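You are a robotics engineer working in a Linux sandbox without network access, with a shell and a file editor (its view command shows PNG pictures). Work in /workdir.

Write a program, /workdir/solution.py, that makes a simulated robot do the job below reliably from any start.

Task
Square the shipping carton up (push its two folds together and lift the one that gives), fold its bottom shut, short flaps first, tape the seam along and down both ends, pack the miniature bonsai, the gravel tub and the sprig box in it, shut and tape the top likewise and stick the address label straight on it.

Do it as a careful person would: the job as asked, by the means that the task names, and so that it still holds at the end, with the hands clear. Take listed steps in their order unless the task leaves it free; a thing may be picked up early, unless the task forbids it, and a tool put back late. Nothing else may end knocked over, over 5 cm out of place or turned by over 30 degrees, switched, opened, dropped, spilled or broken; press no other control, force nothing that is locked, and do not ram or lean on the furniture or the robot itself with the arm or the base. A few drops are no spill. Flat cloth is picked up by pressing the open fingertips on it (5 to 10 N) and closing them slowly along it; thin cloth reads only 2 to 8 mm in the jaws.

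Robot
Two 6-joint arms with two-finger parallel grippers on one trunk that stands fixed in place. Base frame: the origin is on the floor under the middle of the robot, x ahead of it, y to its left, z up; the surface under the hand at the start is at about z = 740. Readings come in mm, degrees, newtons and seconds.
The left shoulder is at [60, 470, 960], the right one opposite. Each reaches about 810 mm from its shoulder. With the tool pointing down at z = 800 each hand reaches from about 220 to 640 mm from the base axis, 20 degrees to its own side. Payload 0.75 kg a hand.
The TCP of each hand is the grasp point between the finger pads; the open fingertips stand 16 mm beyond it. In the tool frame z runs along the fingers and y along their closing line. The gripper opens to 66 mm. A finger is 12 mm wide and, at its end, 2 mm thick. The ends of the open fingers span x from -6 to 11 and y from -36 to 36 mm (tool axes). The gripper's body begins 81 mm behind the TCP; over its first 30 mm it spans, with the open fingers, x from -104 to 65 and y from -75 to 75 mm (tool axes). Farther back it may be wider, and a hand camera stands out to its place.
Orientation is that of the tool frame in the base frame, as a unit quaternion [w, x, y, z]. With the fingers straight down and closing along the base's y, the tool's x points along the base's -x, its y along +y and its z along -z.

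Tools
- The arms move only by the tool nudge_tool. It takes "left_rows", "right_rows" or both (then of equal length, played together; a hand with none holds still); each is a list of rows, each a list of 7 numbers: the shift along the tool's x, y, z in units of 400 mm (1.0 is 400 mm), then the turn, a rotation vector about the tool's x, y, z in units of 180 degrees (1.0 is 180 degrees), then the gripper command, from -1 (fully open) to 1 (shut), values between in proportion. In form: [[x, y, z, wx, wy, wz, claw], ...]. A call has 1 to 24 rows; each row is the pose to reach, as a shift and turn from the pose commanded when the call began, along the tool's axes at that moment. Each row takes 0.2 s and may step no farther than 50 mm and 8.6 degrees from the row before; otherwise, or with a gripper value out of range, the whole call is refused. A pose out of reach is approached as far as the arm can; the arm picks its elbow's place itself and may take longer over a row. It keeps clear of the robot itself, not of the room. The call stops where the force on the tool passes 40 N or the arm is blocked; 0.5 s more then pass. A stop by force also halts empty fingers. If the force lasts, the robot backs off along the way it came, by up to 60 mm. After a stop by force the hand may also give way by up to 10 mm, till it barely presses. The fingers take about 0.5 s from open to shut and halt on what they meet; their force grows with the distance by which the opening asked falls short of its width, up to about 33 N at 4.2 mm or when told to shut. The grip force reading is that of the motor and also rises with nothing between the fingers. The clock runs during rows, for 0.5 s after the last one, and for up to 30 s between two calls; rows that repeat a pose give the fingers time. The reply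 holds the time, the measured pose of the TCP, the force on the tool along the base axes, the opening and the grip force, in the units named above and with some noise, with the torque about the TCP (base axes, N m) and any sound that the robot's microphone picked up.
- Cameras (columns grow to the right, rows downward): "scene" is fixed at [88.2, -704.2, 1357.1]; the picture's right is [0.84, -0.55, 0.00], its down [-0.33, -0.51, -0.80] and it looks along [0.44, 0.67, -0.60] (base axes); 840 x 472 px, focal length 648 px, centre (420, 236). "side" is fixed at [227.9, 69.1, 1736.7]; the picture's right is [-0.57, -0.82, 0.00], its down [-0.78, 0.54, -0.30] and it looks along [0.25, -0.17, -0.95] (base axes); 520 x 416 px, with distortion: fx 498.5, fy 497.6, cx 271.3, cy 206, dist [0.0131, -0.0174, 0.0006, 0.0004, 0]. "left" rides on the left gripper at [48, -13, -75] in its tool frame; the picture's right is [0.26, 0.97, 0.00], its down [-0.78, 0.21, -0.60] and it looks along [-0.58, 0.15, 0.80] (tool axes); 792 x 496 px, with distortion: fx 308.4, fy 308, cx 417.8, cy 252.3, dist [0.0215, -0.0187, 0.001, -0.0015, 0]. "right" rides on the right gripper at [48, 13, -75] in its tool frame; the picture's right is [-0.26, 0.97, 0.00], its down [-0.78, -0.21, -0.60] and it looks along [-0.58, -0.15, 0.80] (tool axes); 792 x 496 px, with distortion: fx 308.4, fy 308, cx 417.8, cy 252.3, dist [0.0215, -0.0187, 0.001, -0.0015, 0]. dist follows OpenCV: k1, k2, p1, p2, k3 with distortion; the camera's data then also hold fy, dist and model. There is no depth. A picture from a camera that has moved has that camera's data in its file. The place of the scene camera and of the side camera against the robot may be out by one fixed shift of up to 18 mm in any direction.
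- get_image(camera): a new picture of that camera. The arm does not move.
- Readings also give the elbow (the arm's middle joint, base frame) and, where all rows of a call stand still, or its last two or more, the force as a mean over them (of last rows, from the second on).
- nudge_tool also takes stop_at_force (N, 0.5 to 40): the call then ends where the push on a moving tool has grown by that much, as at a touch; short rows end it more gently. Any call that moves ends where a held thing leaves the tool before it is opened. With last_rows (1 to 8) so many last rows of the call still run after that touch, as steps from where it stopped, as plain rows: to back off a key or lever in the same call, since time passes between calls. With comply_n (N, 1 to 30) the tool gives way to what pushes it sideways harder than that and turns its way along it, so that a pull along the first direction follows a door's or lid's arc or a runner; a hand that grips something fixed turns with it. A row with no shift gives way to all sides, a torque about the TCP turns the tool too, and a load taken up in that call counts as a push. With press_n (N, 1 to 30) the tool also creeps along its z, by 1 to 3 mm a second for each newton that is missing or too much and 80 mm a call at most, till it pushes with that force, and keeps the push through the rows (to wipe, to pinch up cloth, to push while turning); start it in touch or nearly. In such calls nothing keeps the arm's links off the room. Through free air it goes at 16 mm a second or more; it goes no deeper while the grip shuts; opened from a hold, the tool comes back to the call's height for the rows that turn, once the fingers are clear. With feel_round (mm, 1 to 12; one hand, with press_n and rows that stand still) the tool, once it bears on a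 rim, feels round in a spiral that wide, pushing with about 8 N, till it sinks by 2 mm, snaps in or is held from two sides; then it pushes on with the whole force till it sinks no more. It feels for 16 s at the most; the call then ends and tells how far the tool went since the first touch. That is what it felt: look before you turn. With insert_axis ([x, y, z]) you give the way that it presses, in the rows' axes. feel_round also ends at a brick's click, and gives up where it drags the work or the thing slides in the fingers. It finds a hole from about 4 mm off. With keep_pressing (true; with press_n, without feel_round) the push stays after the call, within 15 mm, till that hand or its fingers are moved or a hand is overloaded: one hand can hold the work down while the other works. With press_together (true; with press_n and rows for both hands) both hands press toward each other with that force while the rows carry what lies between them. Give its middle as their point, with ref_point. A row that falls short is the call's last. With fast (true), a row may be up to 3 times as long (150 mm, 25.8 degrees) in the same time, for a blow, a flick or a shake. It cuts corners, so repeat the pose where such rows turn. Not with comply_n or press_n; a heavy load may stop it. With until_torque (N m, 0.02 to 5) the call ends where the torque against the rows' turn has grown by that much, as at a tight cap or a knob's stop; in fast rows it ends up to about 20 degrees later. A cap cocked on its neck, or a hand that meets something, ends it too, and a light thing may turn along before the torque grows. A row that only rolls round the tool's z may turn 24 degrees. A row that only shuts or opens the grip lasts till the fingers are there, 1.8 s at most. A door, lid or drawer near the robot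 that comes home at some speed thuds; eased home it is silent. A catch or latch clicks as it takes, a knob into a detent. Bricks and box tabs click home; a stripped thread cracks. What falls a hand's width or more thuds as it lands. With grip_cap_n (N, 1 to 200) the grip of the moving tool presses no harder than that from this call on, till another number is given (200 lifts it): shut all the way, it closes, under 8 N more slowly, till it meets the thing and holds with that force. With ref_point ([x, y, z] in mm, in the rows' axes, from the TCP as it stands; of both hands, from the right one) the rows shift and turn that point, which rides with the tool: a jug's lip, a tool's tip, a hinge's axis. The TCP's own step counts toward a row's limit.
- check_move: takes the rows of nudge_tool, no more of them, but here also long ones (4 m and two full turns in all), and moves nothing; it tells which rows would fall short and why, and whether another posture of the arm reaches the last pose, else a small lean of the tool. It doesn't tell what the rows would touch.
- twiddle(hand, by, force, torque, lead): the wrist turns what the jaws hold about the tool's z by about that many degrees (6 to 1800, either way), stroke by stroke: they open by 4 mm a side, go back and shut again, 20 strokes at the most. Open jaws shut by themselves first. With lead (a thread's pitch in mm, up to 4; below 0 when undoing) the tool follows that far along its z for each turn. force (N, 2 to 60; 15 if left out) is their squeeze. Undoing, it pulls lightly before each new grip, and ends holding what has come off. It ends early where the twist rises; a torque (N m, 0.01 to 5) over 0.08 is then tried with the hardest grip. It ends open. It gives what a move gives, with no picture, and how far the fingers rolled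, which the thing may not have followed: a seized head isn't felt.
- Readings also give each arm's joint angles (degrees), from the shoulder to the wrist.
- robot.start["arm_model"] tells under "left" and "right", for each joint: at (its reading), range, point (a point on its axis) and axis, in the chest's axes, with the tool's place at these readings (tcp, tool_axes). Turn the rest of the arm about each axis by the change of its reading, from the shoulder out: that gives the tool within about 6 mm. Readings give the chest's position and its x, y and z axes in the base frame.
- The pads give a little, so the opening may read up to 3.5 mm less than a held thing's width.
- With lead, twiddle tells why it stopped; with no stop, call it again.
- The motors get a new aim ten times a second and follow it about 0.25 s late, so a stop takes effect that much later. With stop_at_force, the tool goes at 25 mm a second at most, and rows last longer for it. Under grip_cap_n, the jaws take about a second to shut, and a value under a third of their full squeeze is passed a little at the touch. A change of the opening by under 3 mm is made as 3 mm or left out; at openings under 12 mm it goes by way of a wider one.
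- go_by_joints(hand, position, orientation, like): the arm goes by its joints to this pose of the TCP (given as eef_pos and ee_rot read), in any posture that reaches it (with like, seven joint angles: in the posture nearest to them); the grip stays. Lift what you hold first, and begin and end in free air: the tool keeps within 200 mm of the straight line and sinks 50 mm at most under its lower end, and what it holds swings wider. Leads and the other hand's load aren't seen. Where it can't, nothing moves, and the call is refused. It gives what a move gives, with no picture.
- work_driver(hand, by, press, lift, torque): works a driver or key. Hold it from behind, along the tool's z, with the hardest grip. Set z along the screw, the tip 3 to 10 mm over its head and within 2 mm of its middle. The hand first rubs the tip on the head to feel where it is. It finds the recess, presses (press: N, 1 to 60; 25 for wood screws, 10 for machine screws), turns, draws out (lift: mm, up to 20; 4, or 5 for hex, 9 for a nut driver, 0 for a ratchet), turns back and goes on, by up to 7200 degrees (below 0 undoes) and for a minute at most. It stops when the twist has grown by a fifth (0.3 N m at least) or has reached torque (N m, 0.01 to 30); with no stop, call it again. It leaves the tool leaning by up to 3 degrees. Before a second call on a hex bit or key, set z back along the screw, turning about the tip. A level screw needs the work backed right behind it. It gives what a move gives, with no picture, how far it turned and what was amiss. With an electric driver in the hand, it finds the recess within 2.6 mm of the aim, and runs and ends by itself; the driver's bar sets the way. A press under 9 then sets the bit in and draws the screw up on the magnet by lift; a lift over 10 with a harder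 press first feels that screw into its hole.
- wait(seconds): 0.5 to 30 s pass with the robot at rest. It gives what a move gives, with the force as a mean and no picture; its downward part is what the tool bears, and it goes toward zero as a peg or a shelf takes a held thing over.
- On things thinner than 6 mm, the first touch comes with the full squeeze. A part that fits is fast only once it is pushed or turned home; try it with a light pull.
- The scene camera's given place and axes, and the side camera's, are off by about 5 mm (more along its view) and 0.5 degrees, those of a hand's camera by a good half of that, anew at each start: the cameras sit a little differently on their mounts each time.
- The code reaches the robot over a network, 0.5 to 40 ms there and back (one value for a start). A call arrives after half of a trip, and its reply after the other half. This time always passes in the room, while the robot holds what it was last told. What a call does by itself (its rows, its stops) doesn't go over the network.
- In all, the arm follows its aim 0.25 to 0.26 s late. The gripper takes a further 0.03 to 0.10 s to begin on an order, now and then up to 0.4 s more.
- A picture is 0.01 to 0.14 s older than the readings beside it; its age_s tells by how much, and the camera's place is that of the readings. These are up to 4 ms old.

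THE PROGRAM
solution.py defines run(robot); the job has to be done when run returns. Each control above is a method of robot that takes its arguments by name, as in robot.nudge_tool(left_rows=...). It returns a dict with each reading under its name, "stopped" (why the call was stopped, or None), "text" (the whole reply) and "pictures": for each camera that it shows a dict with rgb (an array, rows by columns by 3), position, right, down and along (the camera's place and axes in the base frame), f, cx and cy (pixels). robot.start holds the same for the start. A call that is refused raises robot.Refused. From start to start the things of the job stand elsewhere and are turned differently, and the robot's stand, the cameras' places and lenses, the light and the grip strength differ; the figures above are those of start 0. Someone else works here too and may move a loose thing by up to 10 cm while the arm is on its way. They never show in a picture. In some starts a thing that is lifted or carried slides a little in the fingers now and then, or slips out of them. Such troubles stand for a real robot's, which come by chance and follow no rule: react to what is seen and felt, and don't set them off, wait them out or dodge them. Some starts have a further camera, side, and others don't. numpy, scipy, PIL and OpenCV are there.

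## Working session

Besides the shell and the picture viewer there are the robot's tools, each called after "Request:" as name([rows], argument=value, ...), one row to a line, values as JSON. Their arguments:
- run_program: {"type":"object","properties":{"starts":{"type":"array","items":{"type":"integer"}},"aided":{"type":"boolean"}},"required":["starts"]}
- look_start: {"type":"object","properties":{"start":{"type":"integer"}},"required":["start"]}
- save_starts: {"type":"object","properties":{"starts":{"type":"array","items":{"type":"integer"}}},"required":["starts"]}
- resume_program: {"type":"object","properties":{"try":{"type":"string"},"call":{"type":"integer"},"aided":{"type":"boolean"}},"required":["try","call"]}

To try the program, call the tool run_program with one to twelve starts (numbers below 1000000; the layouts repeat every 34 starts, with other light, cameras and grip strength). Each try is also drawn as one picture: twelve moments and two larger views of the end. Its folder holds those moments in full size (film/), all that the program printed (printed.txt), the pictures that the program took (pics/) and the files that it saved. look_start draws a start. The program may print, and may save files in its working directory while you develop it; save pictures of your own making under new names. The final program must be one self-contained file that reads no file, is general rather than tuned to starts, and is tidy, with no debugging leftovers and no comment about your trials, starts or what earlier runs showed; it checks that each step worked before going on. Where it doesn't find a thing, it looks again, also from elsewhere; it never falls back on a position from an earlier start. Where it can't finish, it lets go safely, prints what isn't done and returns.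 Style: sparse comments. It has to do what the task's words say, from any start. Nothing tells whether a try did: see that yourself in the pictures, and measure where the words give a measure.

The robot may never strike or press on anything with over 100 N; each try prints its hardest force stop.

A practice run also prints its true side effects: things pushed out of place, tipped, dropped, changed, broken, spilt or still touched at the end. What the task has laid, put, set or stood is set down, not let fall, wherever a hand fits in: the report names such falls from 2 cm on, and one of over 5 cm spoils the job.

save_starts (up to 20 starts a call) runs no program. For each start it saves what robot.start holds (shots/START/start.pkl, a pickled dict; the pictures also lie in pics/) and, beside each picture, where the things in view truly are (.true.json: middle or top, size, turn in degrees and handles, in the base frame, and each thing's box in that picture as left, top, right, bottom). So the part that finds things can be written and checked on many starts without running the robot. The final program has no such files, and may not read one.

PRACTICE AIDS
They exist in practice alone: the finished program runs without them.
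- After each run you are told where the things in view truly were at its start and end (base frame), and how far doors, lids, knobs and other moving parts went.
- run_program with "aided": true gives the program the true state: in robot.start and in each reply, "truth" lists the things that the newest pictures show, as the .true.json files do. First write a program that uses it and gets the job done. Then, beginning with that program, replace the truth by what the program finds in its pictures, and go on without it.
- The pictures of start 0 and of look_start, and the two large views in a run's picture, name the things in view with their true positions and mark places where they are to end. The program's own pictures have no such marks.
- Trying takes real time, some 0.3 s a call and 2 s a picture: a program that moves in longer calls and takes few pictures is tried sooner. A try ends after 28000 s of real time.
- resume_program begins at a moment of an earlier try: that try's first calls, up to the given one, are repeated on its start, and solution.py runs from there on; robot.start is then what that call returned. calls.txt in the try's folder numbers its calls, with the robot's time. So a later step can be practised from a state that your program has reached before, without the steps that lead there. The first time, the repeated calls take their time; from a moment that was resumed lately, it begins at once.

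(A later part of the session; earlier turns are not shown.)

Request:
resume_program(try="107_start34", call=421, aided=true)

```text
start 34: the program ran to its end; ended at 839 s after 168 calls; force stops 0; side effects: none; picture: runs/109_start34/film.png
truly, at the start (base frame, mm): shipping carton middle [378.0, -83.0, 742.0], turned -62.0 degrees; miniature bonsai middle [362.0, 198.0, 783.0], turned 145.0 degrees; shipping carton inside top [334.0, -106.0, 818.0], turned -62.0 degrees; gravel tub middle [288.0, 104.0, 771.0], turned -175.0 degrees; sprig box middle [497.0, 205.0, 757.0], turned 128.0 degrees; address label middle [607.0, 207.0, 815.0], turned -89.0 degrees; shipping carton left bottom flap middle [282.0, -94.0, 748.0], turned to 0.0 degrees (shut 90.0, open 0.0); shipping carton front bottom flap middle [294.0, -127.0, 742.0], turned to 0.0 degrees (shut 90.0, open 0.0); shipping carton left wall middle [361.0, -52.0, 748.0], turned to 2.0 degrees (shut 90.0, open 0.0); shipping carton back bottom flap middle [364.0, -260.0, 751.0], turned to 0.0 degrees (shut 90.0, open 0.0); shipping carton back wall middle [447.0, -216.0, 751.0], turned to 178.0 degrees (shut 90.0, open 0.0); shipping carton left top flap middle [441.0, -11.0, 748.0], turned to 0.0 degrees (shut 90.0, open 0.0); shipping carton front top flap middle [461.0, -40.0, 742.0], turned to 0.0 degrees (shut 90.0, open 0.0); shipping carton back top flap middle [530.0, -173.0, 751.0], turned to 0.0 degrees (shut 90.0, open 0.0)
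truly, at the end (base frame, mm): shipping carton middle [297.0, -194.0, 871.0], turned -57.0 degrees; miniature bonsai middle [364.0, 308.0, 783.0], turned 175.0 degrees; gravel tub middle [293.0, 409.0, 771.0], turned -132.0 degrees; sprig box middle [491.0, 308.0, 757.0], turned 138.0 degrees; address label middle [607.0, 207.0, 815.0], turned -89.0 degrees; shipping carton right bottom flap middle [405.0, -216.0, 924.0], turned to 88.9 degrees (shut 90.0, open 0.0); shipping carton right wall middle [425.0, -248.0, 871.0], turned to 87.4 degrees (shut 90.0, open 0.0); shipping carton front bottom flap middle [323.0, -177.0, 950.0], turned to 53.3 degrees (shut 90.0, open 0.0); shipping carton back bottom flap middle [404.0, -132.0, 950.0], turned to 53.2 degrees (shut 90.0, open 0.0); shipping carton right top flap middle [424.0, -248.0, 782.0], turned to 1.3 degrees (shut 90.0, open 0.0); red tape gun middle [494.0, -443.0, 769.0], turned 10.0 degrees; shipping carton front top flap middle [297.0, -194.0, 778.0], turned to -0.9 degrees (shut 90.0, open 0.0); shipping carton left bottom flap middle [322.0, -94.0, 924.0], turned to 88.9 degrees (shut 90.0, open 0.0); shipping carton back wall middle [429.0, -115.0, 871.0], turned to 92.6 degrees (shut 90.0, open 0.0); shipping carton left wall middle [302.0, -61.0, 871.0], turned to 87.4 degrees (shut 90.0, open 0.0); shipping carton back top flap middle [429.0, -116.0, 778.0], turned to 1.5 degrees (shut 90.0, open 0.0)
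truly, parts that move: shipping carton left bottom flap turns from 90 (shut) to 0 (open) degrees: 0 at the start, 0 to 90 on the way, 88.9 at the end; shipping carton front bottom flap turns from 90 (shut) to 0 (open) degrees: 0 at the start, 0 to 90.3 on the way, 53.3 at the end; shipping carton left wall turns from 90 (shut) to 0 (open) degrees: 2 at the start, 2 to 87.4 on the way, 87.4 at the end; shipping carton back bottom flap turns from 90 (shut) to 0 (open) degrees: 0 at the start, 0 to 90.2 on the way, 53.2 at the end; shipping carton back wall turns from 90 (shut) to 0 (open) degrees: 178 at the start, 92.6 to 178 on the way, 92.6 at the end; shipping carton left top flap turns from 90 (shut) to 0 (open) degrees: 0 at the start, 0 to 0 on the way, 0 at the end; shipping carton front top flap turns from 90 (shut) to 0 (open) degrees: 0 at the start, -1.5 to 0 on the way, -0.9 at the end; shipping carton back top flap turns from 90 (shut) to 0 (open) degrees: 0 at the start, 0 to 3.4 on the way, 1.5 at the end
```

```bash
cd /workdir && ./out 109 . 200
```

```text
# runs/109_start34
== 6 tape the bottom #421
444 review <363,-153,-56.2 s87.4 90,90,54,53> 95 |T 363,-154 y-57 t90 kb53 kt2 fb53 lb89 lw87 rb89
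447 not found tape gun 430,-255,-138 0 430,-255,-138 0 3,3,3 |T 627,-529,767 y162 t176
450 not found tape gun 660,-250,-180 0 660,-250,180 0 3,3,3 |T 627,-529,767 y162 t176
453 not found tape gun 805,-625,-36 14.9 814,-595,-20 30 1,1.7,0.8 |T 627,-529,767 y162 t176
456 right gun overturned gun 626,-528,162 510,-474,10.8
467 opening 22
474 not found tape gun 615,-344,-90 0 615,-344,-90 0 3,3,3 |T 506,-475,767 y11 t176
493 right gun overturned gun 503,-464,9.8 510,-474,10.8
504 opening 22
514 not found tape gun 415,-569,6 0 415,-569,6 0 0.9,1.6,2.4 |T 508,-462,767 y5 t176
518 right gun overturned gun 513,-460,5.1 510,-474,10.8
526 opening 22
532 not found tape gun 405,-429,-108 2.3 405,-429,-108 0 1.3,1.7,2.5 |T 505,-474,767 y11 t176
535 right gun overturned gun 508,-470,11.2 508,-470,11.2
Trouble a pose was out of reach
recover:1450 right_gun:1183 close_on_handle:1113 move:220 play:204 check:213
558 review <363,-153,-56.3 s87.2 89,90,54,53> 96 |T 363,-154 y-57 t90 kb53 kt2 fb53 lb89 lw87 rb89 rt1
569 right gun overturned gun 507,-470,11.2 507,-470,11.2
574 opening 22
end 589 838.7
```

```bash
cd /workdir && ls && wc -c src/*.py && cp -r src bak/src_2240 && cat bd && cat bx && cat out
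```

```text
__pycache__
bak
bd
bx
dev
dr
last
mk
mo
out
pics
runs
shots
solution.py
src
start0
tmp
  6790 src/a_kin.py
 12523 src/b_rig.py
 17982 src/c_see.py
 13253 src/d_find.py
  5011 src/e_plan.py
  8456 src/f_clear.py
  8325 src/g_flaps.py
  8750 src/h_square.py
 13898 src/i_tape.py
  2970 src/j_turn.py
  5252 src/k_pack.py
  4317 src/l_label.py
  3873 src/y_run.py
111400 total
#!/usr/bin/env python3
# bd [last step] [run first-step]   builds the dev solution
import sys,glob,pickle,base64,os
os.chdir('/workdir'); a=sys.argv[1:]; last=int(a[0]) if a else 99; st=''; off=first=0
if len(a)>1:
    d=sorted(glob.glob(f'runs/{a[1]}*'))[0]; first=int(a[2]); off,raw=pickle.load(open(d+'/state.pkl','rb'))[first]; st=base64.b64encode(raw).decode(); print('resume',os.path.basename(d),'call',off)
src=''.join(open(x).read() for x in sorted(glob.glob('src/[a-y]_*.py')))+f'\nSTATE={st!r}; OFFSET={off}; FIRST={first}; LAST={last}\n'+open('dev/hook.py').read()
compile(src,'solution.py','exec'); open('solution.py','w').write(src)
#!/usr/bin/env python3
# bx run snapshot-step call file   builds a solution that runs experiment(rig) from file, resumed at any call
import sys,glob,pickle,base64,os
os.chdir('/workdir'); run,first,call,f=sys.argv[1:]; d=sorted(glob.glob(f'runs/{run}*'))[0]; _,raw=pickle.load(open(d+'/state.pkl','rb'))[int(first)]
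src=''.join(open(x).read() for x in sorted(glob.glob('src/[a-y]_*.py')))+f'\nSTATE={base64.b64encode(raw).decode()!r}; OFFSET={call}; FIRST={first}; LAST=99\n'+open('dev/hook.py').read()+open(f).read()+'''
old_skip=DBG_SKIP
def DBG_SKIP(rig,number):
    if old_skip(rig,number): return True
    if number==FIRST:
        for arm in rig.arms.values(): arm.update(ROBOT.start); arm.forget(); arm.hold(None); arm.gap=arm.opening
        if not experiment(rig): raise SystemExit
'''
compile(src,'solution.py','exec'); open('solution.py','w').write(src)
#!/bin/bash
# out [run prefix] [grep pattern]
n=${1:-$(ls runs | tail -1 | cut -c1-3)}; for d in runs/$n*; do echo "# $d"; grep -v '^ *$' $d/out.txt | grep -E "${2:-.}" | cut -c1-${3:-200}; done
```

```bash
cd /workdir && cat src/y_run.py && cat dev/hook.py
```

```text
#: The job
def taping_place(rig):
    carrying=[cage_move(hand,start=rig.carton) for hand in HANDS] if rig.carton.front>70 else[carry_move(rig.carton)]
    later=LABEL_MOVES if rig.carton.closed_below else[cage_move(hand,goal=UPRIGHT) for hand in HANDS]
    return station(rig,[*carrying,HOLD_MOVE,*STROKE_MOVES,*later],rig.carton.but(x=380,y=-175,head=-50,shear=90),range(345,466,15),range(-210,-104,15),range(-65,-34,5))
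def fold_flaps(rig):
    """Folds the short flaps in, then the long ones, and brings the carton to where it is taped."""
    if rig.carton.back<BENT:
        if not rig.carton.closed_below and abs(rig.carton.shear-90)>8: square(rig)
        within_reach(rig,FLAP_MOVES,packing_place if rig.carton.closed_below else shear_bench); fold_short_flaps(rig); crease(rig,'back')
        rig['right'].hold(None); rig.withdraw(right=UP*60+rig.carton.d*25); rest(rig,'right'); expect(rig,rig.carton.but(right=85)); track(rig)
    if rig.carton.front<BENT: crease(rig,'front',taping_place(rig))
def tape(rig):
    fold_flaps(rig); within_reach(rig,(HOLD_MOVE,*STROKE_MOVES),taping_place); hold_shut(rig)
    if not can_make(rig,STROKE_MOVES,least=-7): raise Trouble('the carton has slid out of reach')
    take_gun(rig); lay_tape(rig)
def finish(rig):
    for hand in HANDS: rest(rig,hand)
def let_go(rig):
    """Frees the hands from the carton, draws them clear and puts back what they hold."""
    top=max(origin[2]+(centres+halves)[:,2].max() for name,(origin,_,centres,halves) in rig.things.items() if name!='leaflet')
    for hand,arm in rig.arms.items():
        arm.exert(); arm.goal=None
        if arm.held=='carton': arm.hold(None)
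    for hand in HANDS:
        with suppress(Trouble): rig[hand].held or rig.grip([hand],max(rig[hand].gap,46))
    for shift in(lambda arm:UP*12-arm.pose[1][:,2]*45*(not arm.held),lambda arm:UP*np.clip(top+70-arm.pose[0][2],0,250)):
        for hand,arm in rig.arms.items():
            with suppress(Trouble): rig.withdraw(**{hand:shift(arm)})
    for hand,arm in rig.arms.items():
        with suppress(Trouble):
            if arm.held in ITEMS: put_back(rig,hand)
            if arm.held=='tape gun': put_gun(rig)
            rest(rig,hand)
def recover(rig):
    """After a failed step: clears the hands, then looks at the carton and for whatever has slipped out."""
    let_go(rig)
    if rig.carton is None: return
    review(rig)
    for name in FIRST_SEEN:
        if name in rig.things or name in rig.packed or name in(arm.held for arm in rig.arms.values()) or name in GUNS and set(GUNS)&set(rig.things): continue
        if name in ITEMS and rig.carton.closed_below and is_packed(rig,name): rig.packed.append(name)
        else: find(rig,name)
    if rig.gun_out and not rig['right'].held: right_gun(rig); rest(rig,'right')
STEPS=(('find the things',survey),('make room for the carton',make_room),('open the carton',open_tube),('stand it up',stand_up),('square it',square),
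 ('fold the bottom flaps',fold_flaps),('tape the bottom',tape),('put the tape gun back',put_gun),('turn the carton over',turn_over),('spread the top flaps',splay),('pack the items',pack_all),
 ('fold the top flaps',fold_flaps),('tape the top',tape),('put the tape gun back again',put_gun),('stick the label on',stick_label),('move the hands clear',finish))
ATTEMPTS=5
def run(robot):
    rig=Rig(robot)
    for number,(name,step) in enumerate(STEPS):
        if DBG_SKIP(rig,number): continue
        for attempt in range(ATTEMPTS):
            try:
                if attempt: recover(rig)
                step(rig); break
            except Exception as trouble: print(f'Trouble in the step "{name}": {trouble}'); DBG_TRACE()
        else:
            with suppress(Exception): let_go(rig)
            print('Not done:',', '.join(name for name,_ in STEPS[number:-1])); return
    print('The carton is packed, taped and labelled.')

# ---- dev hooks ----
import sys,pickle,io,base64,traceback
class Log:
    def __init__(s,robot): s.r=robot; s.start=dict(robot.start,pictures={h:dict(position=[0,0,0],right=[1,0,0],down=[0,1,0],along=[0,0,1]) for h in HANDS}) if STATE else robot.start; s.Refused=robot.Refused; s.log=[('start',{},robot.start)]; s.truth={}; s.take(robot.start)
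    def take(s,r):
        if 'truth' in r: s.now={t['name'].replace('shipping carton ','').replace('shipping ',''):t for t in r['truth']}; s.truth.update(s.now)
    def __getattr__(s,n):
        def f(**kw):
            r=getattr(s.r,n)(**kw); s.take(r); s.log.append((n,kw,dict(r,pictures={c:dict(p,rgb=cv2.imencode('.jpg',p['rgb'],[1,96])[1]) for c,p in r.get('pictures',{}).items()}))); return r
        return f
    now={}
class Pk(pickle.Pickler):
    def persistent_id(s,o):
        if isinstance(o,type) and o.__module__==Rig.__module__: return o.__name__
        if isinstance(o,Log): return 'ROBOT'
class Un(pickle.Unpickler):
    def persistent_load(s,n): return globals()[n]
SNAP={}; ROBOT=None; RIG=None
def ncall(): return OFFSET+len(ROBOT.log)-1
def fmt(x):
    if isinstance(x,Carton): return '<%.0f,%.0f,%.1f s%.1f%s %s>'%(x.x,x.y,x.head,x.shear,'L'*x.lying+'B'*x.closed_below,fmt(np.array([x.left,x.right,x.front,x.back])))
    if isinstance(x,dict): return ' '.join(f'{k}={fmt(v)}' for k,v in x.items())
    if isinstance(x,(np.ndarray,list,tuple)): return ','.join(fmt(v) for v in x)
    if isinstance(x,(float,np.floating)): return ('%.1f'%x).replace('-0.0','0').replace('.0','') if abs(x)<20 else '%.0f'%x
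    return str(x)
def DBG(*a): print(ncall(),*map(fmt,a))
def DBG_TRACE(): print(*[l.strip().split(', ')[-1][3:]+':'+l.split('line ')[1].split(',')[0] for l in traceback.format_exc().split('\n') if l.strip().startswith('File')][1:])
def TRUE(name='carton'):
    T=ROBOT.now
    if name!='carton':
        t=next((t for n,t in T.items() if name in n and 'feeder' not in n),None); return '|T '+(fmt(t['centre'])+' y%.0f t%s'%(t['yaw'],t.get('tilt')) if t else '-')
    c=T.get('carton'); k=T.get('back wall'); o='|T '
    if c: o+=fmt((np.array(c['centre'][:2])+k['centre'][:2])/2 if k and c['centre'][2]>760 else c['centre'][:2])+' y%.0f t%s '%(c['yaw'],c['tilt'])
    return o+' '.join(''.join(w[0] if w!='back' else 'k' for w in n.split()[:2])+'%.0f'%T[n]['now'] for n in sorted(T) if 'now' in T[n] and abs(T[n]['now'])>=1 and n not in('back wall','right wall') and('wall' in n or 'flap' in n) and not(n.split()[1]=='bottom' and 'left top flap' in T and RIG.carton and RIG.carton.closed_below))
def MISS(*hands): return ' '.join(h[0]+':'+fmt(RIG[h].miss) for h in hands or HANDS)
def DBG_SKIP(rig,number):
    global RIG; RIG=rig
    if number<FIRST: return True
    if number==FIRST and STATE:
        vars(rig).update(vars(Un(io.BytesIO(base64.b64decode(STATE))).load()))
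    f=io.BytesIO(); Pk(f).dump(rig); SNAP[number]=(ncall(),f.getvalue())
    if number>LAST: raise SystemExit
    print(f'== {number} {STEPS[number][0]} #{ncall()}')
real_run=run
def run(robot):
    global ROBOT
    old=sys.stdout; sys.stdout=open('out.txt','w'); ROBOT=Log(robot)
    try:
        real_run(ROBOT); f=io.BytesIO(); Pk(f).dump(RIG); SNAP.setdefault(len(STEPS),(ncall(),f.getvalue()))
    except SystemExit: pass
    except Exception: print(traceback.format_exc(limit=-3))
    finally:
        n,kw,r=ROBOT.log[0]; ROBOT.log[0]=(n,kw,dict(r,pictures={c:dict(p,rgb=cv2.imencode('.jpg',p['rgb'],[1,96])[1]) for c,p in r.get('pictures',{}).items()}))
        pickle.dump(ROBOT.log,open('log.pkl','wb')); pickle.dump(SNAP,open('state.pkl','wb')); print('end',ncall(),ROBOT.log[-1][2].get('t')); sys.stdout.close(); sys.stdout=old
def DBG_LOOK(*a,cam='scene',of=None,inside=None): ROBOT.get_image(camera=cam); DBG(*a,MISS(),INSIDE(inside) if inside else TRUE(of or 'carton'))
def INSIDE(name):
    T=ROBOT.truth; t=next((t for n,t in T.items() if name in n and 'feeder' not in n),None); c,k=T['carton'],T['back wall']; mid=(np.array(c['centre'])+k['centre'])/2; d=RIG.carton.head+wrap(c['yaw']-RIG.carton.head,180)
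    return '|uvz '+fmt((np.array(t['centre'])-mid)@rz(d))+' y%.0f t%s'%(wrap(t['yaw']-d,90),t.get('tilt'))+('' if any(name in n for n in ROBOT.now) else ' OLD')
```

```bash
cd /workdir && cat tmp/x_edge.py && cat src/i_tape.py && ./out 108 . 200 | head -30 && ls runs | tail -12
```

```text
def experiment(rig):
    rig.gun_home=rig.places['tape gun'].copy(); rig.gun_out=True; del rig.things['tape gun']; rig.places['tape gun']=np.array([560,-380,11.]); expect(rig,rig.carton.but(x=371,y=-174,head=-53,front=90,back=90,left=90,right=90))
    for attempt in range(3):
        try: recover(rig); break
        except Trouble as t: print('Trouble',t); DBG_TRACE()

#: Taping
ROLLER=np.array([144,-50,0.])
GUN_GRIP=np.array([-42,-17,2,46,0,0.])
GUN_BALLS=np.array([(-130,-17,0,20),(-90,-17,0,20),(41,10,0,62),(100,-20,0,35),(140,-40,0,32)],float)
GUN_FLEX=4.9
ON_TOP=Carton.TOP+12
ON_END=125.5
def tool_on_gun(grip):
    """The tool's pose in the gun's axes, from the grip's position, pitch, roll and yaw."""
    return grip[:3],rz(grip[5])@rx(grip[4])@orient(0,grip[3],180)
def gun_at(pose,grip): (p,R),(q,Q)=pose,tool_on_gun(grip); return p-R@Q.T@q,R@Q.T
def gun_pose(carton,grip,u,z,swing,v=0.):
    """The tool's pose with the roller at a point and the gun swung about the roller's axis."""
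    ahead,side=carton.d*cos(swing)-UP*sin(swing),carton.d*sin(swing)+UP*cos(swing); G=np.stack([ahead,side,cross(ahead,side)],1); p,R=tool_on_gun(grip)
    return carton.at(u,v,z)+G@(p-ROLLER),G@R
def stroke_path(carton,grip): return [gun_pose(carton,grip,*key) for key in((150,92,118),(142,12,141),(103,ON_TOP,124),(-10,ON_TOP,90),(-104,ON_TOP,54),(-134,ON_TOP+5,33),(-126,10,32))]
def stroke_move(pitch): return Move('right',lambda carton,_:stroke_path(carton,np.r_[GUN_GRIP[:3],pitch,0,0]),skip=('tape gun',))
STROKE_MOVES=[stroke_move(33),stroke_move(48)]
def gun_grasp(place,style,up=0.):
    p,R=tool_on_gun(np.array([-42,-17,2,*style,0]))
    return spot(place,29+up)+rz(place[2])@p,rz(place[2])@R
def gun_move(place):
    styles=sorted(product(range(45,86,5),(0,-6,6,-12,12,-18,18)),key=lambda style:2*abs(style[0]-51)+abs(style[1]))
    return Move('right',lambda _,style:[gun_grasp(place,style,up) for up in(80,0,150)],styles,50,GUNS,3)
def gun_style(rig,place): return gun_move(place).best(rig,rig.carton,2)[1]
def close_on_handle(rig,pose,force=200):
    rig.move('right',*above(pose,35)); rig.settle('right'); rig.move('right',*pose,step=12); rig.settle('right'); rig.grip(['right'],0,5+4*(force<30),force); DBG('opening',rig['right'].opening)
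    if not 10<rig['right'].opening<30: rig.grip(['right'],50); raise Trouble('the tape gun was missed')
def hold_gun(rig,grip):
    p,R=tool_on_gun(grip); rig.gun=grip; rig['right'].hold('tape gun',np.c_[(GUN_BALLS[:,:3]-p)@R,GUN_BALLS[:,3]])
def see_grip(rig):
    """Sees how the gun sits in the fingers, which give under its weight and under a push."""
    pose=rig['right'].pose; parts=[(kind,prism-UP*29) for kind,prism in THINGS['tape gun'].parts]; view,=rig.look('right'); view.balls=view.balls[:0]
    grip,share,_=fit([view],lambda grip:placed(parts,*gun_at(pose,grip)),rig.gun*[1,1,1,1,0,1],(3,2,2,8,.3,4),(60,40,20,10,5,4),4.)
    if share<.35: raise Trouble('the tape gun does not sit in the hand')
    hold_gun(rig,grip)
def take_gun(rig):
    place,style=close_in(rig,'right','tape gun',lambda place:gun_style(rig,place),lambda place,style:gun_move(place).path(None,style),50); DBG('gun',place,style,TRUE('tape gun'))
    close_on_handle(rig,gun_grasp(place,style)); hold_gun(rig,np.r_[GUN_GRIP[:3],style[0]-6,0,0]); del rig.things['tape gun']
    if rig.gun_home is None or not rig.gun_out and norm((place-rig.gun_home)[:2])>35: rig.gun_home=place
    rig.gun_out=True; rig['right'].exert(UP*3); rig.move('right',*gun_grasp(place,style,90),step=12); see_grip(rig); DBG('grip',rig.gun); rig.move('right',*gun_grasp(place,style,150),step=15)
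def put_gun(rig):
    """Lays the tape gun down where it was taken from, unless it lies there."""
    right=rig['right']; place=rig.gun_home
    if not rig.gun_out: return
    if not right.held: take_gun(rig)
    style=gun_style(rig,place); rig.travel('right',gun_grasp(place,style,150),None,[gun_grasp(place,style)]); right.exert(UP*3); rig.move('right',*gun_grasp(place,style,30),step=15); rig.settle('right')
    right.exert(); rig.move('right',*gun_grasp(place,style,-2),step=8); right.hold(None); rig.grip(['right'],46); note(rig,'tape gun',place); rig.move('right',*gun_grasp(place,style,80))
    if not locate(rig,rig.look('right','scene'),'tape gun',place): find(rig,'tape gun',('right',))
    off=rig.places['tape gun']-place; DBG('gun back',off,TRUE('tape gun'))
    if norm(off[:2])>28 or abs(off[2])>15: raise Trouble('the tape gun is not back in its place')
    rig.gun_out=False
def handle_pose(name,place,x,style): return spot(place,28)+rz(place[2])@[x,17 if name=='overturned gun' else -17,0],orient(place[2],*style)
def skimming(poses): return [above(poses[0],80),*poses,above(poses[-1],80)]
def slide_move(name,place,way):
    shares=np.linspace(0,1,int(max(norm(way[:2])/15,abs(way[2])/6))+2)
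    return Move('right',lambda _,style:skimming([handle_pose(name,place+way*t,-68,style) for t in shares]),list(product((90,75,105,62,118),(180,0))),50,GUNS,99)
def tow_move(name,place,way):
    """Fingertips pressed on the roll draw the gun along, or pull it over if it stands on edge."""
    start=spot(place,58)+rz(place[2])@[37,5,0]; gap=50
    if name in ON_EDGE: start=spot(place,54)+rz(place[2])@THINGS[name].parts[1][1].mean((0,1))+unit(way)*10; gap=14
    head=bearing(start-shoulder('right')); shares=np.linspace(0,1,int(norm(way)/10)+2)
    return Move('right',lambda _,style:skimming([(*by_tip(start+way*t,orient(head,*style)),gap) for t in shares]),list(product((70,55,85,40),(0,180))),50,GUNS,99)
def press_on_roll(rig,pose):
    rig.move('right',*above(pose,12)); rig.settle('right'); rig['right'].exert(-UP*7); rig.move('right',*pose,step=5)
def roll_move(place):
    """Raises the handle's end until the gun hangs in line with the fingers, rolls it half round and lowers it."""
    def path(_,style):
        pitch,roll,way=style; p,R=handle_pose('overturned gun',place,-128,(pitch,roll))
        arc=[p+272*(level(place[2])*(1-cos(angle))+UP*sin(angle)) for angle in np.linspace(0,pitch,16)]
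        return skimming([*((point,R) for point in arc),*((arc[-1]+UP*12,R@rz(way*turn)) for turn in range(0,181,12)),*((point,R@rz(180)) for point in arc[::-1])])
    return Move('right',path,list(product((62,70,55),(180,0),(1,-1))),50,GUNS,99)
def workable(rig,name,place):
    """Whether a gun lying there can be rolled over or, if it is the right way up, be taken for taping."""
    rating,style=(gun_move if name=='tape gun' else roll_move)(place).best(rig,rig.carton,2)
    return rating>0 and(name!='tape gun' or style[0]<=55)
def righting(rig,name,place):
    """The next thing to do with a fallen gun: lay it flat, roll it over, or bring it nearer to a better place. Returns the path, the way to take hold and the goal."""
    if name=='overturned gun' and workable(rig,name,place): move=roll_move(place); return move.path(None,move.best(rig,rig.carton,2)[1]),partial(close_on_handle,force=14),place
    outline=corners(THINGS[name].parts)[::3]; x,y,head=rig.gun_home
    def room(way): return min(block_gap(thing,outline@rz((place+way)[2]).T+spot(place+way)).min() for other,thing in rig.things.items() if other not in GUNS)
    whole=[np.r_[goal[:2]-place[:2],wrap(goal[2]-place[2])] for goal in map(np.array,product((min(x,510),470),(y,-545),(head,30,-30))) if workable(rig,name,goal)]
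    whole+=[way-[0,0,360*np.sign(way[2])] for way in whole]+[way*[1,1,.5] for way in whole]
    turning=[way*share for share in(1,.6,.3) for way in whole]; straight=[way*[1,1,0] for way in turning if norm(way[:2])>20]
    if name in ON_EDGE: turning,straight=[],sorted((level(place[2]+side)*80 for side in(-90,90)),key=lambda way:norm((place+way-rig.gun_home)[:2]))+straight
    for way,mover,take_hold in[*((way,slide_move,close_on_handle) for way in turning),*((way,tow_move,press_on_roll) for way in straight)]:
        if min(room(way*t) for t in np.linspace(0,1,12))<min(5,room(0*way)-3): continue
        move=mover(name,place,way); rating,style=move.best(rig,rig.carton,2)
        if rating>-1: return move.path(None,style),take_hold,place+way
    raise Trouble('the fallen tape gun is out of reach')
def right_gun(rig):
    """Gets a gun that has fallen to where it can be taken, and the right way up."""
    for _ in range(9):
        name=next(name for name in GUNS if name in rig.things)
        if name=='tape gun' and workable(rig,name,rig.places[name]): return
        place,_=close_in(rig,'right',name,lambda place:righting(rig,name,place),lambda place,planned:planned[0],50); path,take_hold,goal=righting(rig,name,place); DBG('right gun',name,place,goal)
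        take_hold(rig,path[1]); del rig.things[name]; rig.places['tape gun']=goal
        rig.play({'right':path[2:-1]}); rig['right'].exert(); rig.grip(['right'],50); rig.move('right',*path[-1]); find(rig,'tape gun',('right',))
    raise Trouble('the tape gun does not lie where it can be taken')
class Stroke:
    """Leads the gun's roller through keys: u, z, the gun's swing, and the push along u and z."""
    def __init__(self,rig,key): self.rig,self.key=rig,key; self.trim=self.torque=self.seen_under=np.zeros(3); rig.heard=''
    @property
    def rips(self): return self.rig.heard.count('rip')
    @property
    def flex(self): return spin((self.torque-self.seen_under)*GUN_FLEX)
    @property
    def roller(self):
        carton=self.rig.carton; p,R=self.rig['right'].pose; centre,axes=gun_at((p,self.flex.T@R),self.rig.gun)
        return (centre+axes@ROLLER-carton.mid)@rz(carton.head)
    def look(self):
        see_grip(self.rig); self.seen_under=self.torque; DBG(self.key,'rol',self.roller,'grip',self.rig.gun,'trim',self.trim,'rips',self.rips,'snap'*('snap' in self.rig.heard))
    def through(self,*keys,step=7.):
        rig=self.rig; carton,right=rig.carton,rig['right']; keys=np.array([self.key,*keys],float); self.key=keys[-1]; steps=np.abs(np.diff(keys,axis=0))
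        rows=np.r_[0,np.cumsum(np.max([norm(steps[:,:2],axis=1)/step,steps[:,2]/4,norm(steps[:,3:],axis=1)/4.1],0)+1e-6)]; marks=np.linspace(0,rows[-1],int(rows[-1])+2)[1:]
        for u,z,swing,along,upward in zip(*(np.interp(marks,rows,column) for column in keys.T)):
            p,R=gun_pose(carton,rig.gun,u,z,swing); force=carton.d*along+UP*upward; self.torque=cross(carton.at(u,0,z)-p,force)/1000; free=[along==0,True,upward==0]
            right.exert(force+UP*3,self.torque); rig.play({'right':[(p+rz(carton.head)@(self.trim*free),self.flex@R)]})
            self.trim=np.clip(self.trim+.4*([u,0,z]-self.roller),-8,8)*free
            if norm(right.miss)>26: raise Trouble('the tape gun is stuck')
    def land(self,way,target,outward,normal):
        """The strip must go on right behind an edge, so the roller is set down there with care. Tells whether it did."""
        before=self.rips; swing=way[-1][2]; outward,normal=np.array(outward),np.array(normal)
        for inward in(0,6):
            point=target-outward*inward; self.through(*way,(*(point+normal*9),swing,0,0)); self.look(); self.through((*(point+normal*3),swing,0,0))
            for out,push in((0,2),(0,4),(0,6),(0,8),(3,8),(6,8),(9,8)):
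                self.through((*(point+outward*out),swing,*-normal*push)); self.look()
                if (self.roller[::2]-point)@normal<-9: break
                if self.rips>before: return True
        return False
def steady(rig,down,along):
    left=rig['left']; left.exert(rig.carton.d*along-UP*down); rig.play({'left':[left.aim]})
def tape_first_end(rig,stroke):
    """The roller also feels whether the carton has given way."""
    steady(rig,12,3); stroke.look(); stroke.through((ON_END,12,141,0,0),(ON_END,12,141,-8,0)); stroke.look(); stroke.through((ON_END,44,131,-8,0),step=5); stroke.look()
    slid=ON_END-stroke.roller[0]; stroke.through((128,54,129,0,0)); steady(rig,9,0)
    if slid>7: x,y,_=rig.carton.at(3-slid,0,0); expect(rig,rig.carton.but(x=x,y=y))
    return stroke.rips>=2
def tape_seam(rig,stroke):
    """Half way along, the left hand makes room and only steadies the carton."""
    before=stroke.rips; carton,left=rig.carton,rig['left']
    if not stroke.land([(133,ON_TOP+10,124,0,0)],(99,ON_TOP),(1,0),(0,1)): return False
    stroke.through((88,ON_TOP,121,0,-8),step=4); stroke.look(); stroke.through((-10,ON_TOP,91,0,-8),step=5)
    if stroke.rips<before+5: return False
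    left.exert(); rig.shift('left',UP*14,step=8); rig.move('left',*press_pose(carton,*ASIDE,15),40,20); rig.move('left',*press_pose(carton,*ASIDE,2)); rig.settle('left')
    left.exert(-UP*10); rig.move('left',*press_pose(carton,*ASIDE))
    for u,swing in((-70,67),(-91,58),(-100,55)): stroke.look(); stroke.through((u,ON_TOP,swing,0,-8),step=5)
    stroke.through((-103,ON_TOP+3,38,0,0)); return stroke.rips>=before+11
def tape_last_end(rig,stroke):
    """Tipping the gun at the bottom brings its blade to the tape."""
    before=stroke.rips; steady(rig,14 if rig.carton.closed_below else 18,-3)
    if not stroke.land([(-134,ON_TOP+5,33,0,0)],(-ON_END,44),(0,1),(-1,0)): return False
    stroke.through((-ON_END,32,32,8,0),step=4); stroke.look(); stroke.through((-ON_END,12,32,8,0),step=5); stroke.look(); laid=stroke.rips>=before+2 and 'snap' not in rig.heard
    stroke.through((-ON_END,12,56,7,0)); stroke.look(); stroke.through((-142,20,55,0,0),step=30); return laid
def lay_tape(rig):
    """One strip: up the right end, along the seam and down the left end."""
    carton,left,right=rig.carton,rig['left'],rig['right']; stroke=Stroke(rig,(142,12,141,0,0))
    rig.travel('right',gun_pose(carton,rig.gun,150,92,118),None,stroke_path(carton,rig.gun)); right.exert(UP*3); stroke.look()
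    rig.move('right',*gun_pose(carton,rig.gun,142,12,141),step=20); rig.settle('right',most=3)
    try:
        if not(tape_first_end(rig,stroke) and tape_seam(rig,stroke) and tape_last_end(rig,stroke)): raise Trouble('the tape did not take')
    finally:
        u,_,swing=stroke.key[:3]
        if right.held:
            right.exert(UP*3)
            for key in((u+8*np.sign(u),ON_TOP+50,max(swing,60)),(150,ON_TOP+110,110)): rig.play({'right':right.toward(*gun_pose(carton,rig.gun,*key))})
        rig.withdraw(left=UP*70-left.aim[1][:,2]*30); left.hold(None)
    if track(rig,('left',),('front','back')).front<80: raise Trouble('the tape does not hold the flaps')
# runs/108_start34
== 6 tape the bottom #421
444 review <370,-171,-53.6 s87.2 90,90,54,55> 93 |T 369,-174 y-54 t90 kb53 fb53 ft2 lb89 lw87 rb89
447 not found tape gun 430,-250,-108 0 430,-250,-108 0 3,3,3 |T 708,-530,789 y161 t90
450 not found tape gun 430,-265,54 -13.7 430,-265,54 0 3,3,3 |T 708,-530,789 y161 t90
453 not found tape gun 410,290,138 8.4 410,290,138 0 10,10,8 |T 708,-530,789 y161 t90
456 not found tape gun 410,290,138 8.4 410,290,138 0 10,10,8 |T 708,-530,789 y161 t90
459 not found tape gun 705,-545,156 15.9 706,-542,151 9 0.9,1.3,1.7 |T -
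462 right gun gun on its roll 710,-528,163 731,-456,163
470 not found tape gun 816,-481,174 20 816,-481,174 0 3,3,3 |T 741,-458,789 y135 t90
Trouble the right hand cannot reach [ 756. -382.  925.]
recover:1454 right_gun:1186 close_in:757 go:741 travel:283
491 review <369,-171,-53.5 s87.1 90,90,54,54> 92 |T 369,-174 y-54 t90 kb53 fb53 ft2 lb89 lw87 rb89
Trouble the right hand cannot reach [ 756. -382.  925.]
recover:1454 right_gun:1186 close_in:757 go:741 travel:283
512 review <370,-171,-53.4 s87.1 90,90,54,55> 93 |T 369,-174 y-54 t90 kb53 fb53 ft2 lb89 lw87 rb89
Trouble the right hand cannot reach [ 756. -382.  925.]
recover:1454 right_gun:1186 close_in:757 go:741 travel:283
end 512 775.2
105_start32
106_start32
107_start34
107_start35
107_start37
107_start38
107_start39
107_start40
107_start66
107_start78
108_start34
109_start34
```

```bash
cd /workdir && ./bx 107_start34 6 444 tmp/x_edge.py && head -c 600 runs/108_start34/calls.txt; echo; sed -n '440,447p' runs/108_start34/calls.txt | cut -c1-150
```

```text
1 0.1 s get_image
2 0.1 s get_image
3 0.1 s get_image
4 0.9 s go_by_joints
5 2.8 s nudge_tool
6 3.5 s go_by_joints
7 5.7 s nudge_tool
8 5.8 s get_image
9 8.3 s nudge_tool
10 8.3 s get_image
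11 11.1 s nudge_tool
12 13.5 s nudge_tool
13 13.5 s get_image
14 16.7 s nudge_tool
15 19.6 s nudge_tool
16 19.6 s get_image
17 22.2 s nudge_tool
18 22.2 s get_image
19 24.9 s nudge_tool
20 24.9 s get_image
21 29.1 s nudge_tool
22 29.1 s get_image
23 31.0 s nudge_tool
24 31.1 s get_image
25 34.6 s nudge_tool
26 37.9 s nudge_tool
27 37.9 s get_image
28 40.1 s nudge_tool
29 40.1 s get_image
30 43.6 s nudge_too
440 604.5 s get_image
441 609.0 s nudge_tool
442 612.4 s nudge_tool
443 612.4 s get_image
444 615.8 s nudge_tool
445 622.7 s nudge_tool
446 622.7 s get_image
447 622.7 s get_image
```

Request:
resume_program(try="108_start34", call=444, aided=true)

```text
start 34: the program ran to its end; ended at 765 s after 85 calls; force stops 0; side effects: none; picture: runs/110_start34/film.png
truly, at the start (base frame, mm): shipping carton middle [378.0, -83.0, 742.0], turned -62.0 degrees; miniature bonsai middle [362.0, 198.0, 783.0], turned 145.0 degrees; shipping carton inside top [334.0, -106.0, 818.0], turned -62.0 degrees; gravel tub middle [288.0, 104.0, 771.0], turned -175.0 degrees; sprig box middle [497.0, 205.0, 757.0], turned 128.0 degrees; address label middle [607.0, 207.0, 815.0], turned -89.0 degrees; shipping carton left bottom flap middle [282.0, -94.0, 748.0], turned to 0.0 degrees (shut 90.0, open 0.0); shipping carton front bottom flap middle [294.0, -127.0, 742.0], turned to 0.0 degrees (shut 90.0, open 0.0); shipping carton left wall middle [361.0, -52.0, 748.0], turned to 2.0 degrees (shut 90.0, open 0.0); shipping carton back bottom flap middle [364.0, -260.0, 751.0], turned to 0.0 degrees (shut 90.0, open 0.0); shipping carton back wall middle [447.0, -216.0, 751.0], turned to 178.0 degrees (shut 90.0, open 0.0); shipping carton left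 top flap middle [441.0, -11.0, 748.0], turned to 0.0 degrees (shut 90.0, open 0.0); shipping carton front top flap middle [461.0, -40.0, 742.0], turned to 0.0 degrees (shut 90.0, open 0.0); shipping carton back top flap middle [530.0, -173.0, 751.0], turned to 0.0 degrees (shut 90.0, open 0.0)
truly, at the end (base frame, mm): shipping carton middle [291.0, -190.0, 871.0], turned -58.0 degrees; miniature bonsai middle [364.0, 308.0, 783.0], turned 175.0 degrees; gravel tub middle [293.0, 409.0, 771.0], turned -132.0 degrees; sprig box middle [491.0, 308.0, 757.0], turned 138.0 degrees; address label middle [607.0, 207.0, 815.0], turned -89.0 degrees; shipping carton right bottom flap middle [398.0, -214.0, 924.0], turned to 88.8 degrees (shut 90.0, open 0.0); shipping carton right wall middle [417.0, -248.0, 871.0], turned to 87.5 degrees (shut 90.0, open 0.0); shipping carton front bottom flap middle [317.0, -174.0, 950.0], turned to 53.2 degrees (shut 90.0, open 0.0); shipping carton back bottom flap middle [399.0, -131.0, 950.0], turned to 53.1 degrees (shut 90.0, open 0.0); shipping carton right top flap middle [416.0, -247.0, 782.0], turned to 1.4 degrees (shut 90.0, open 0.0); red tape gun middle [501.0, -452.0, 769.0], turned 14.0 degrees; shipping carton front top flap middle [291.0, -190.0, 778.0], turned to -1.1 degrees (shut 90.0, open 0.0); shipping carton left bottom flap middle [318.0, -90.0, 924.0], turned to 88.8 degrees (shut 90.0, open 0.0); shipping carton back wall middle [425.0, -115.0, 871.0], turned to 92.5 degrees (shut 90.0, open 0.0); shipping carton left wall middle [300.0, -57.0, 871.0], turned to 87.5 degrees (shut 90.0, open 0.0); shipping carton back top flap middle [425.0, -115.0, 778.0], turned to 1.4 degrees (shut 90.0, open 0.0)
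truly, parts that move: shipping carton left bottom flap turns from 90 (shut) to 0 (open) degrees: 0 at the start, 0 to 90 on the way, 88.8 at the end; shipping carton front bottom flap turns from 90 (shut) to 0 (open) degrees: 0 at the start, 0 to 90.3 on the way, 53.2 at the end; shipping carton left wall turns from 90 (shut) to 0 (open) degrees: 2 at the start, 2 to 87.5 on the way, 87.5 at the end; shipping carton back bottom flap turns from 90 (shut) to 0 (open) degrees: 0 at the start, 0 to 90.2 on the way, 53.1 at the end; shipping carton back wall turns from 90 (shut) to 0 (open) degrees: 178 at the start, 92.5 to 178 on the way, 92.5 at the end; shipping carton left top flap turns from 90 (shut) to 0 (open) degrees: 0 at the start, 0 to 0 on the way, 0 at the end; shipping carton front top flap turns from 90 (shut) to 0 (open) degrees: 0 at the start, -1.5 to 0 on the way, -1.1 at the end; shipping carton back top flap turns from 90 (shut) to 0 (open) degrees: 0 at the start, 0 to 3.6 on the way, 1.4 at the end
```

```bash
cd /workdir && ./out 110 . 200 | head -30; ./bd
```

```text
# runs/110_start34
== 6 tape the bottom #444
467 review <358,-151,-57.8 s87.4 90,90,54,53> 96 |T 358,-152 y-58 t90 kb53 kt1 fb53 lb89 lw88 rb89
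470 not found tape gun 430,-250,-138 0 430,-250,-138 0 3,3,3 |T 641,-560,767 y155 t176
473 not found tape gun 665,-250,-174 0 665,-250,186 0 3,3,3 |T 641,-563,767 y155 t175
476 not found tape gun 815,-645,-24 17.5 825,-639,-20 20 1,2.8,1.3 |T 641,-564,767 y155 t176
481 right gun overturned gun 637,-571,153 510,-474,10.8
488 opening 22
494 not found tape gun 385,-459,-84 1.9 385,-459,-84 0 3,3,3 |T 515,-481,767 y14 t176
503 right gun overturned gun 516,-477,14.5 516,-477,14.5
513 opening 22
end 529 764.5
```

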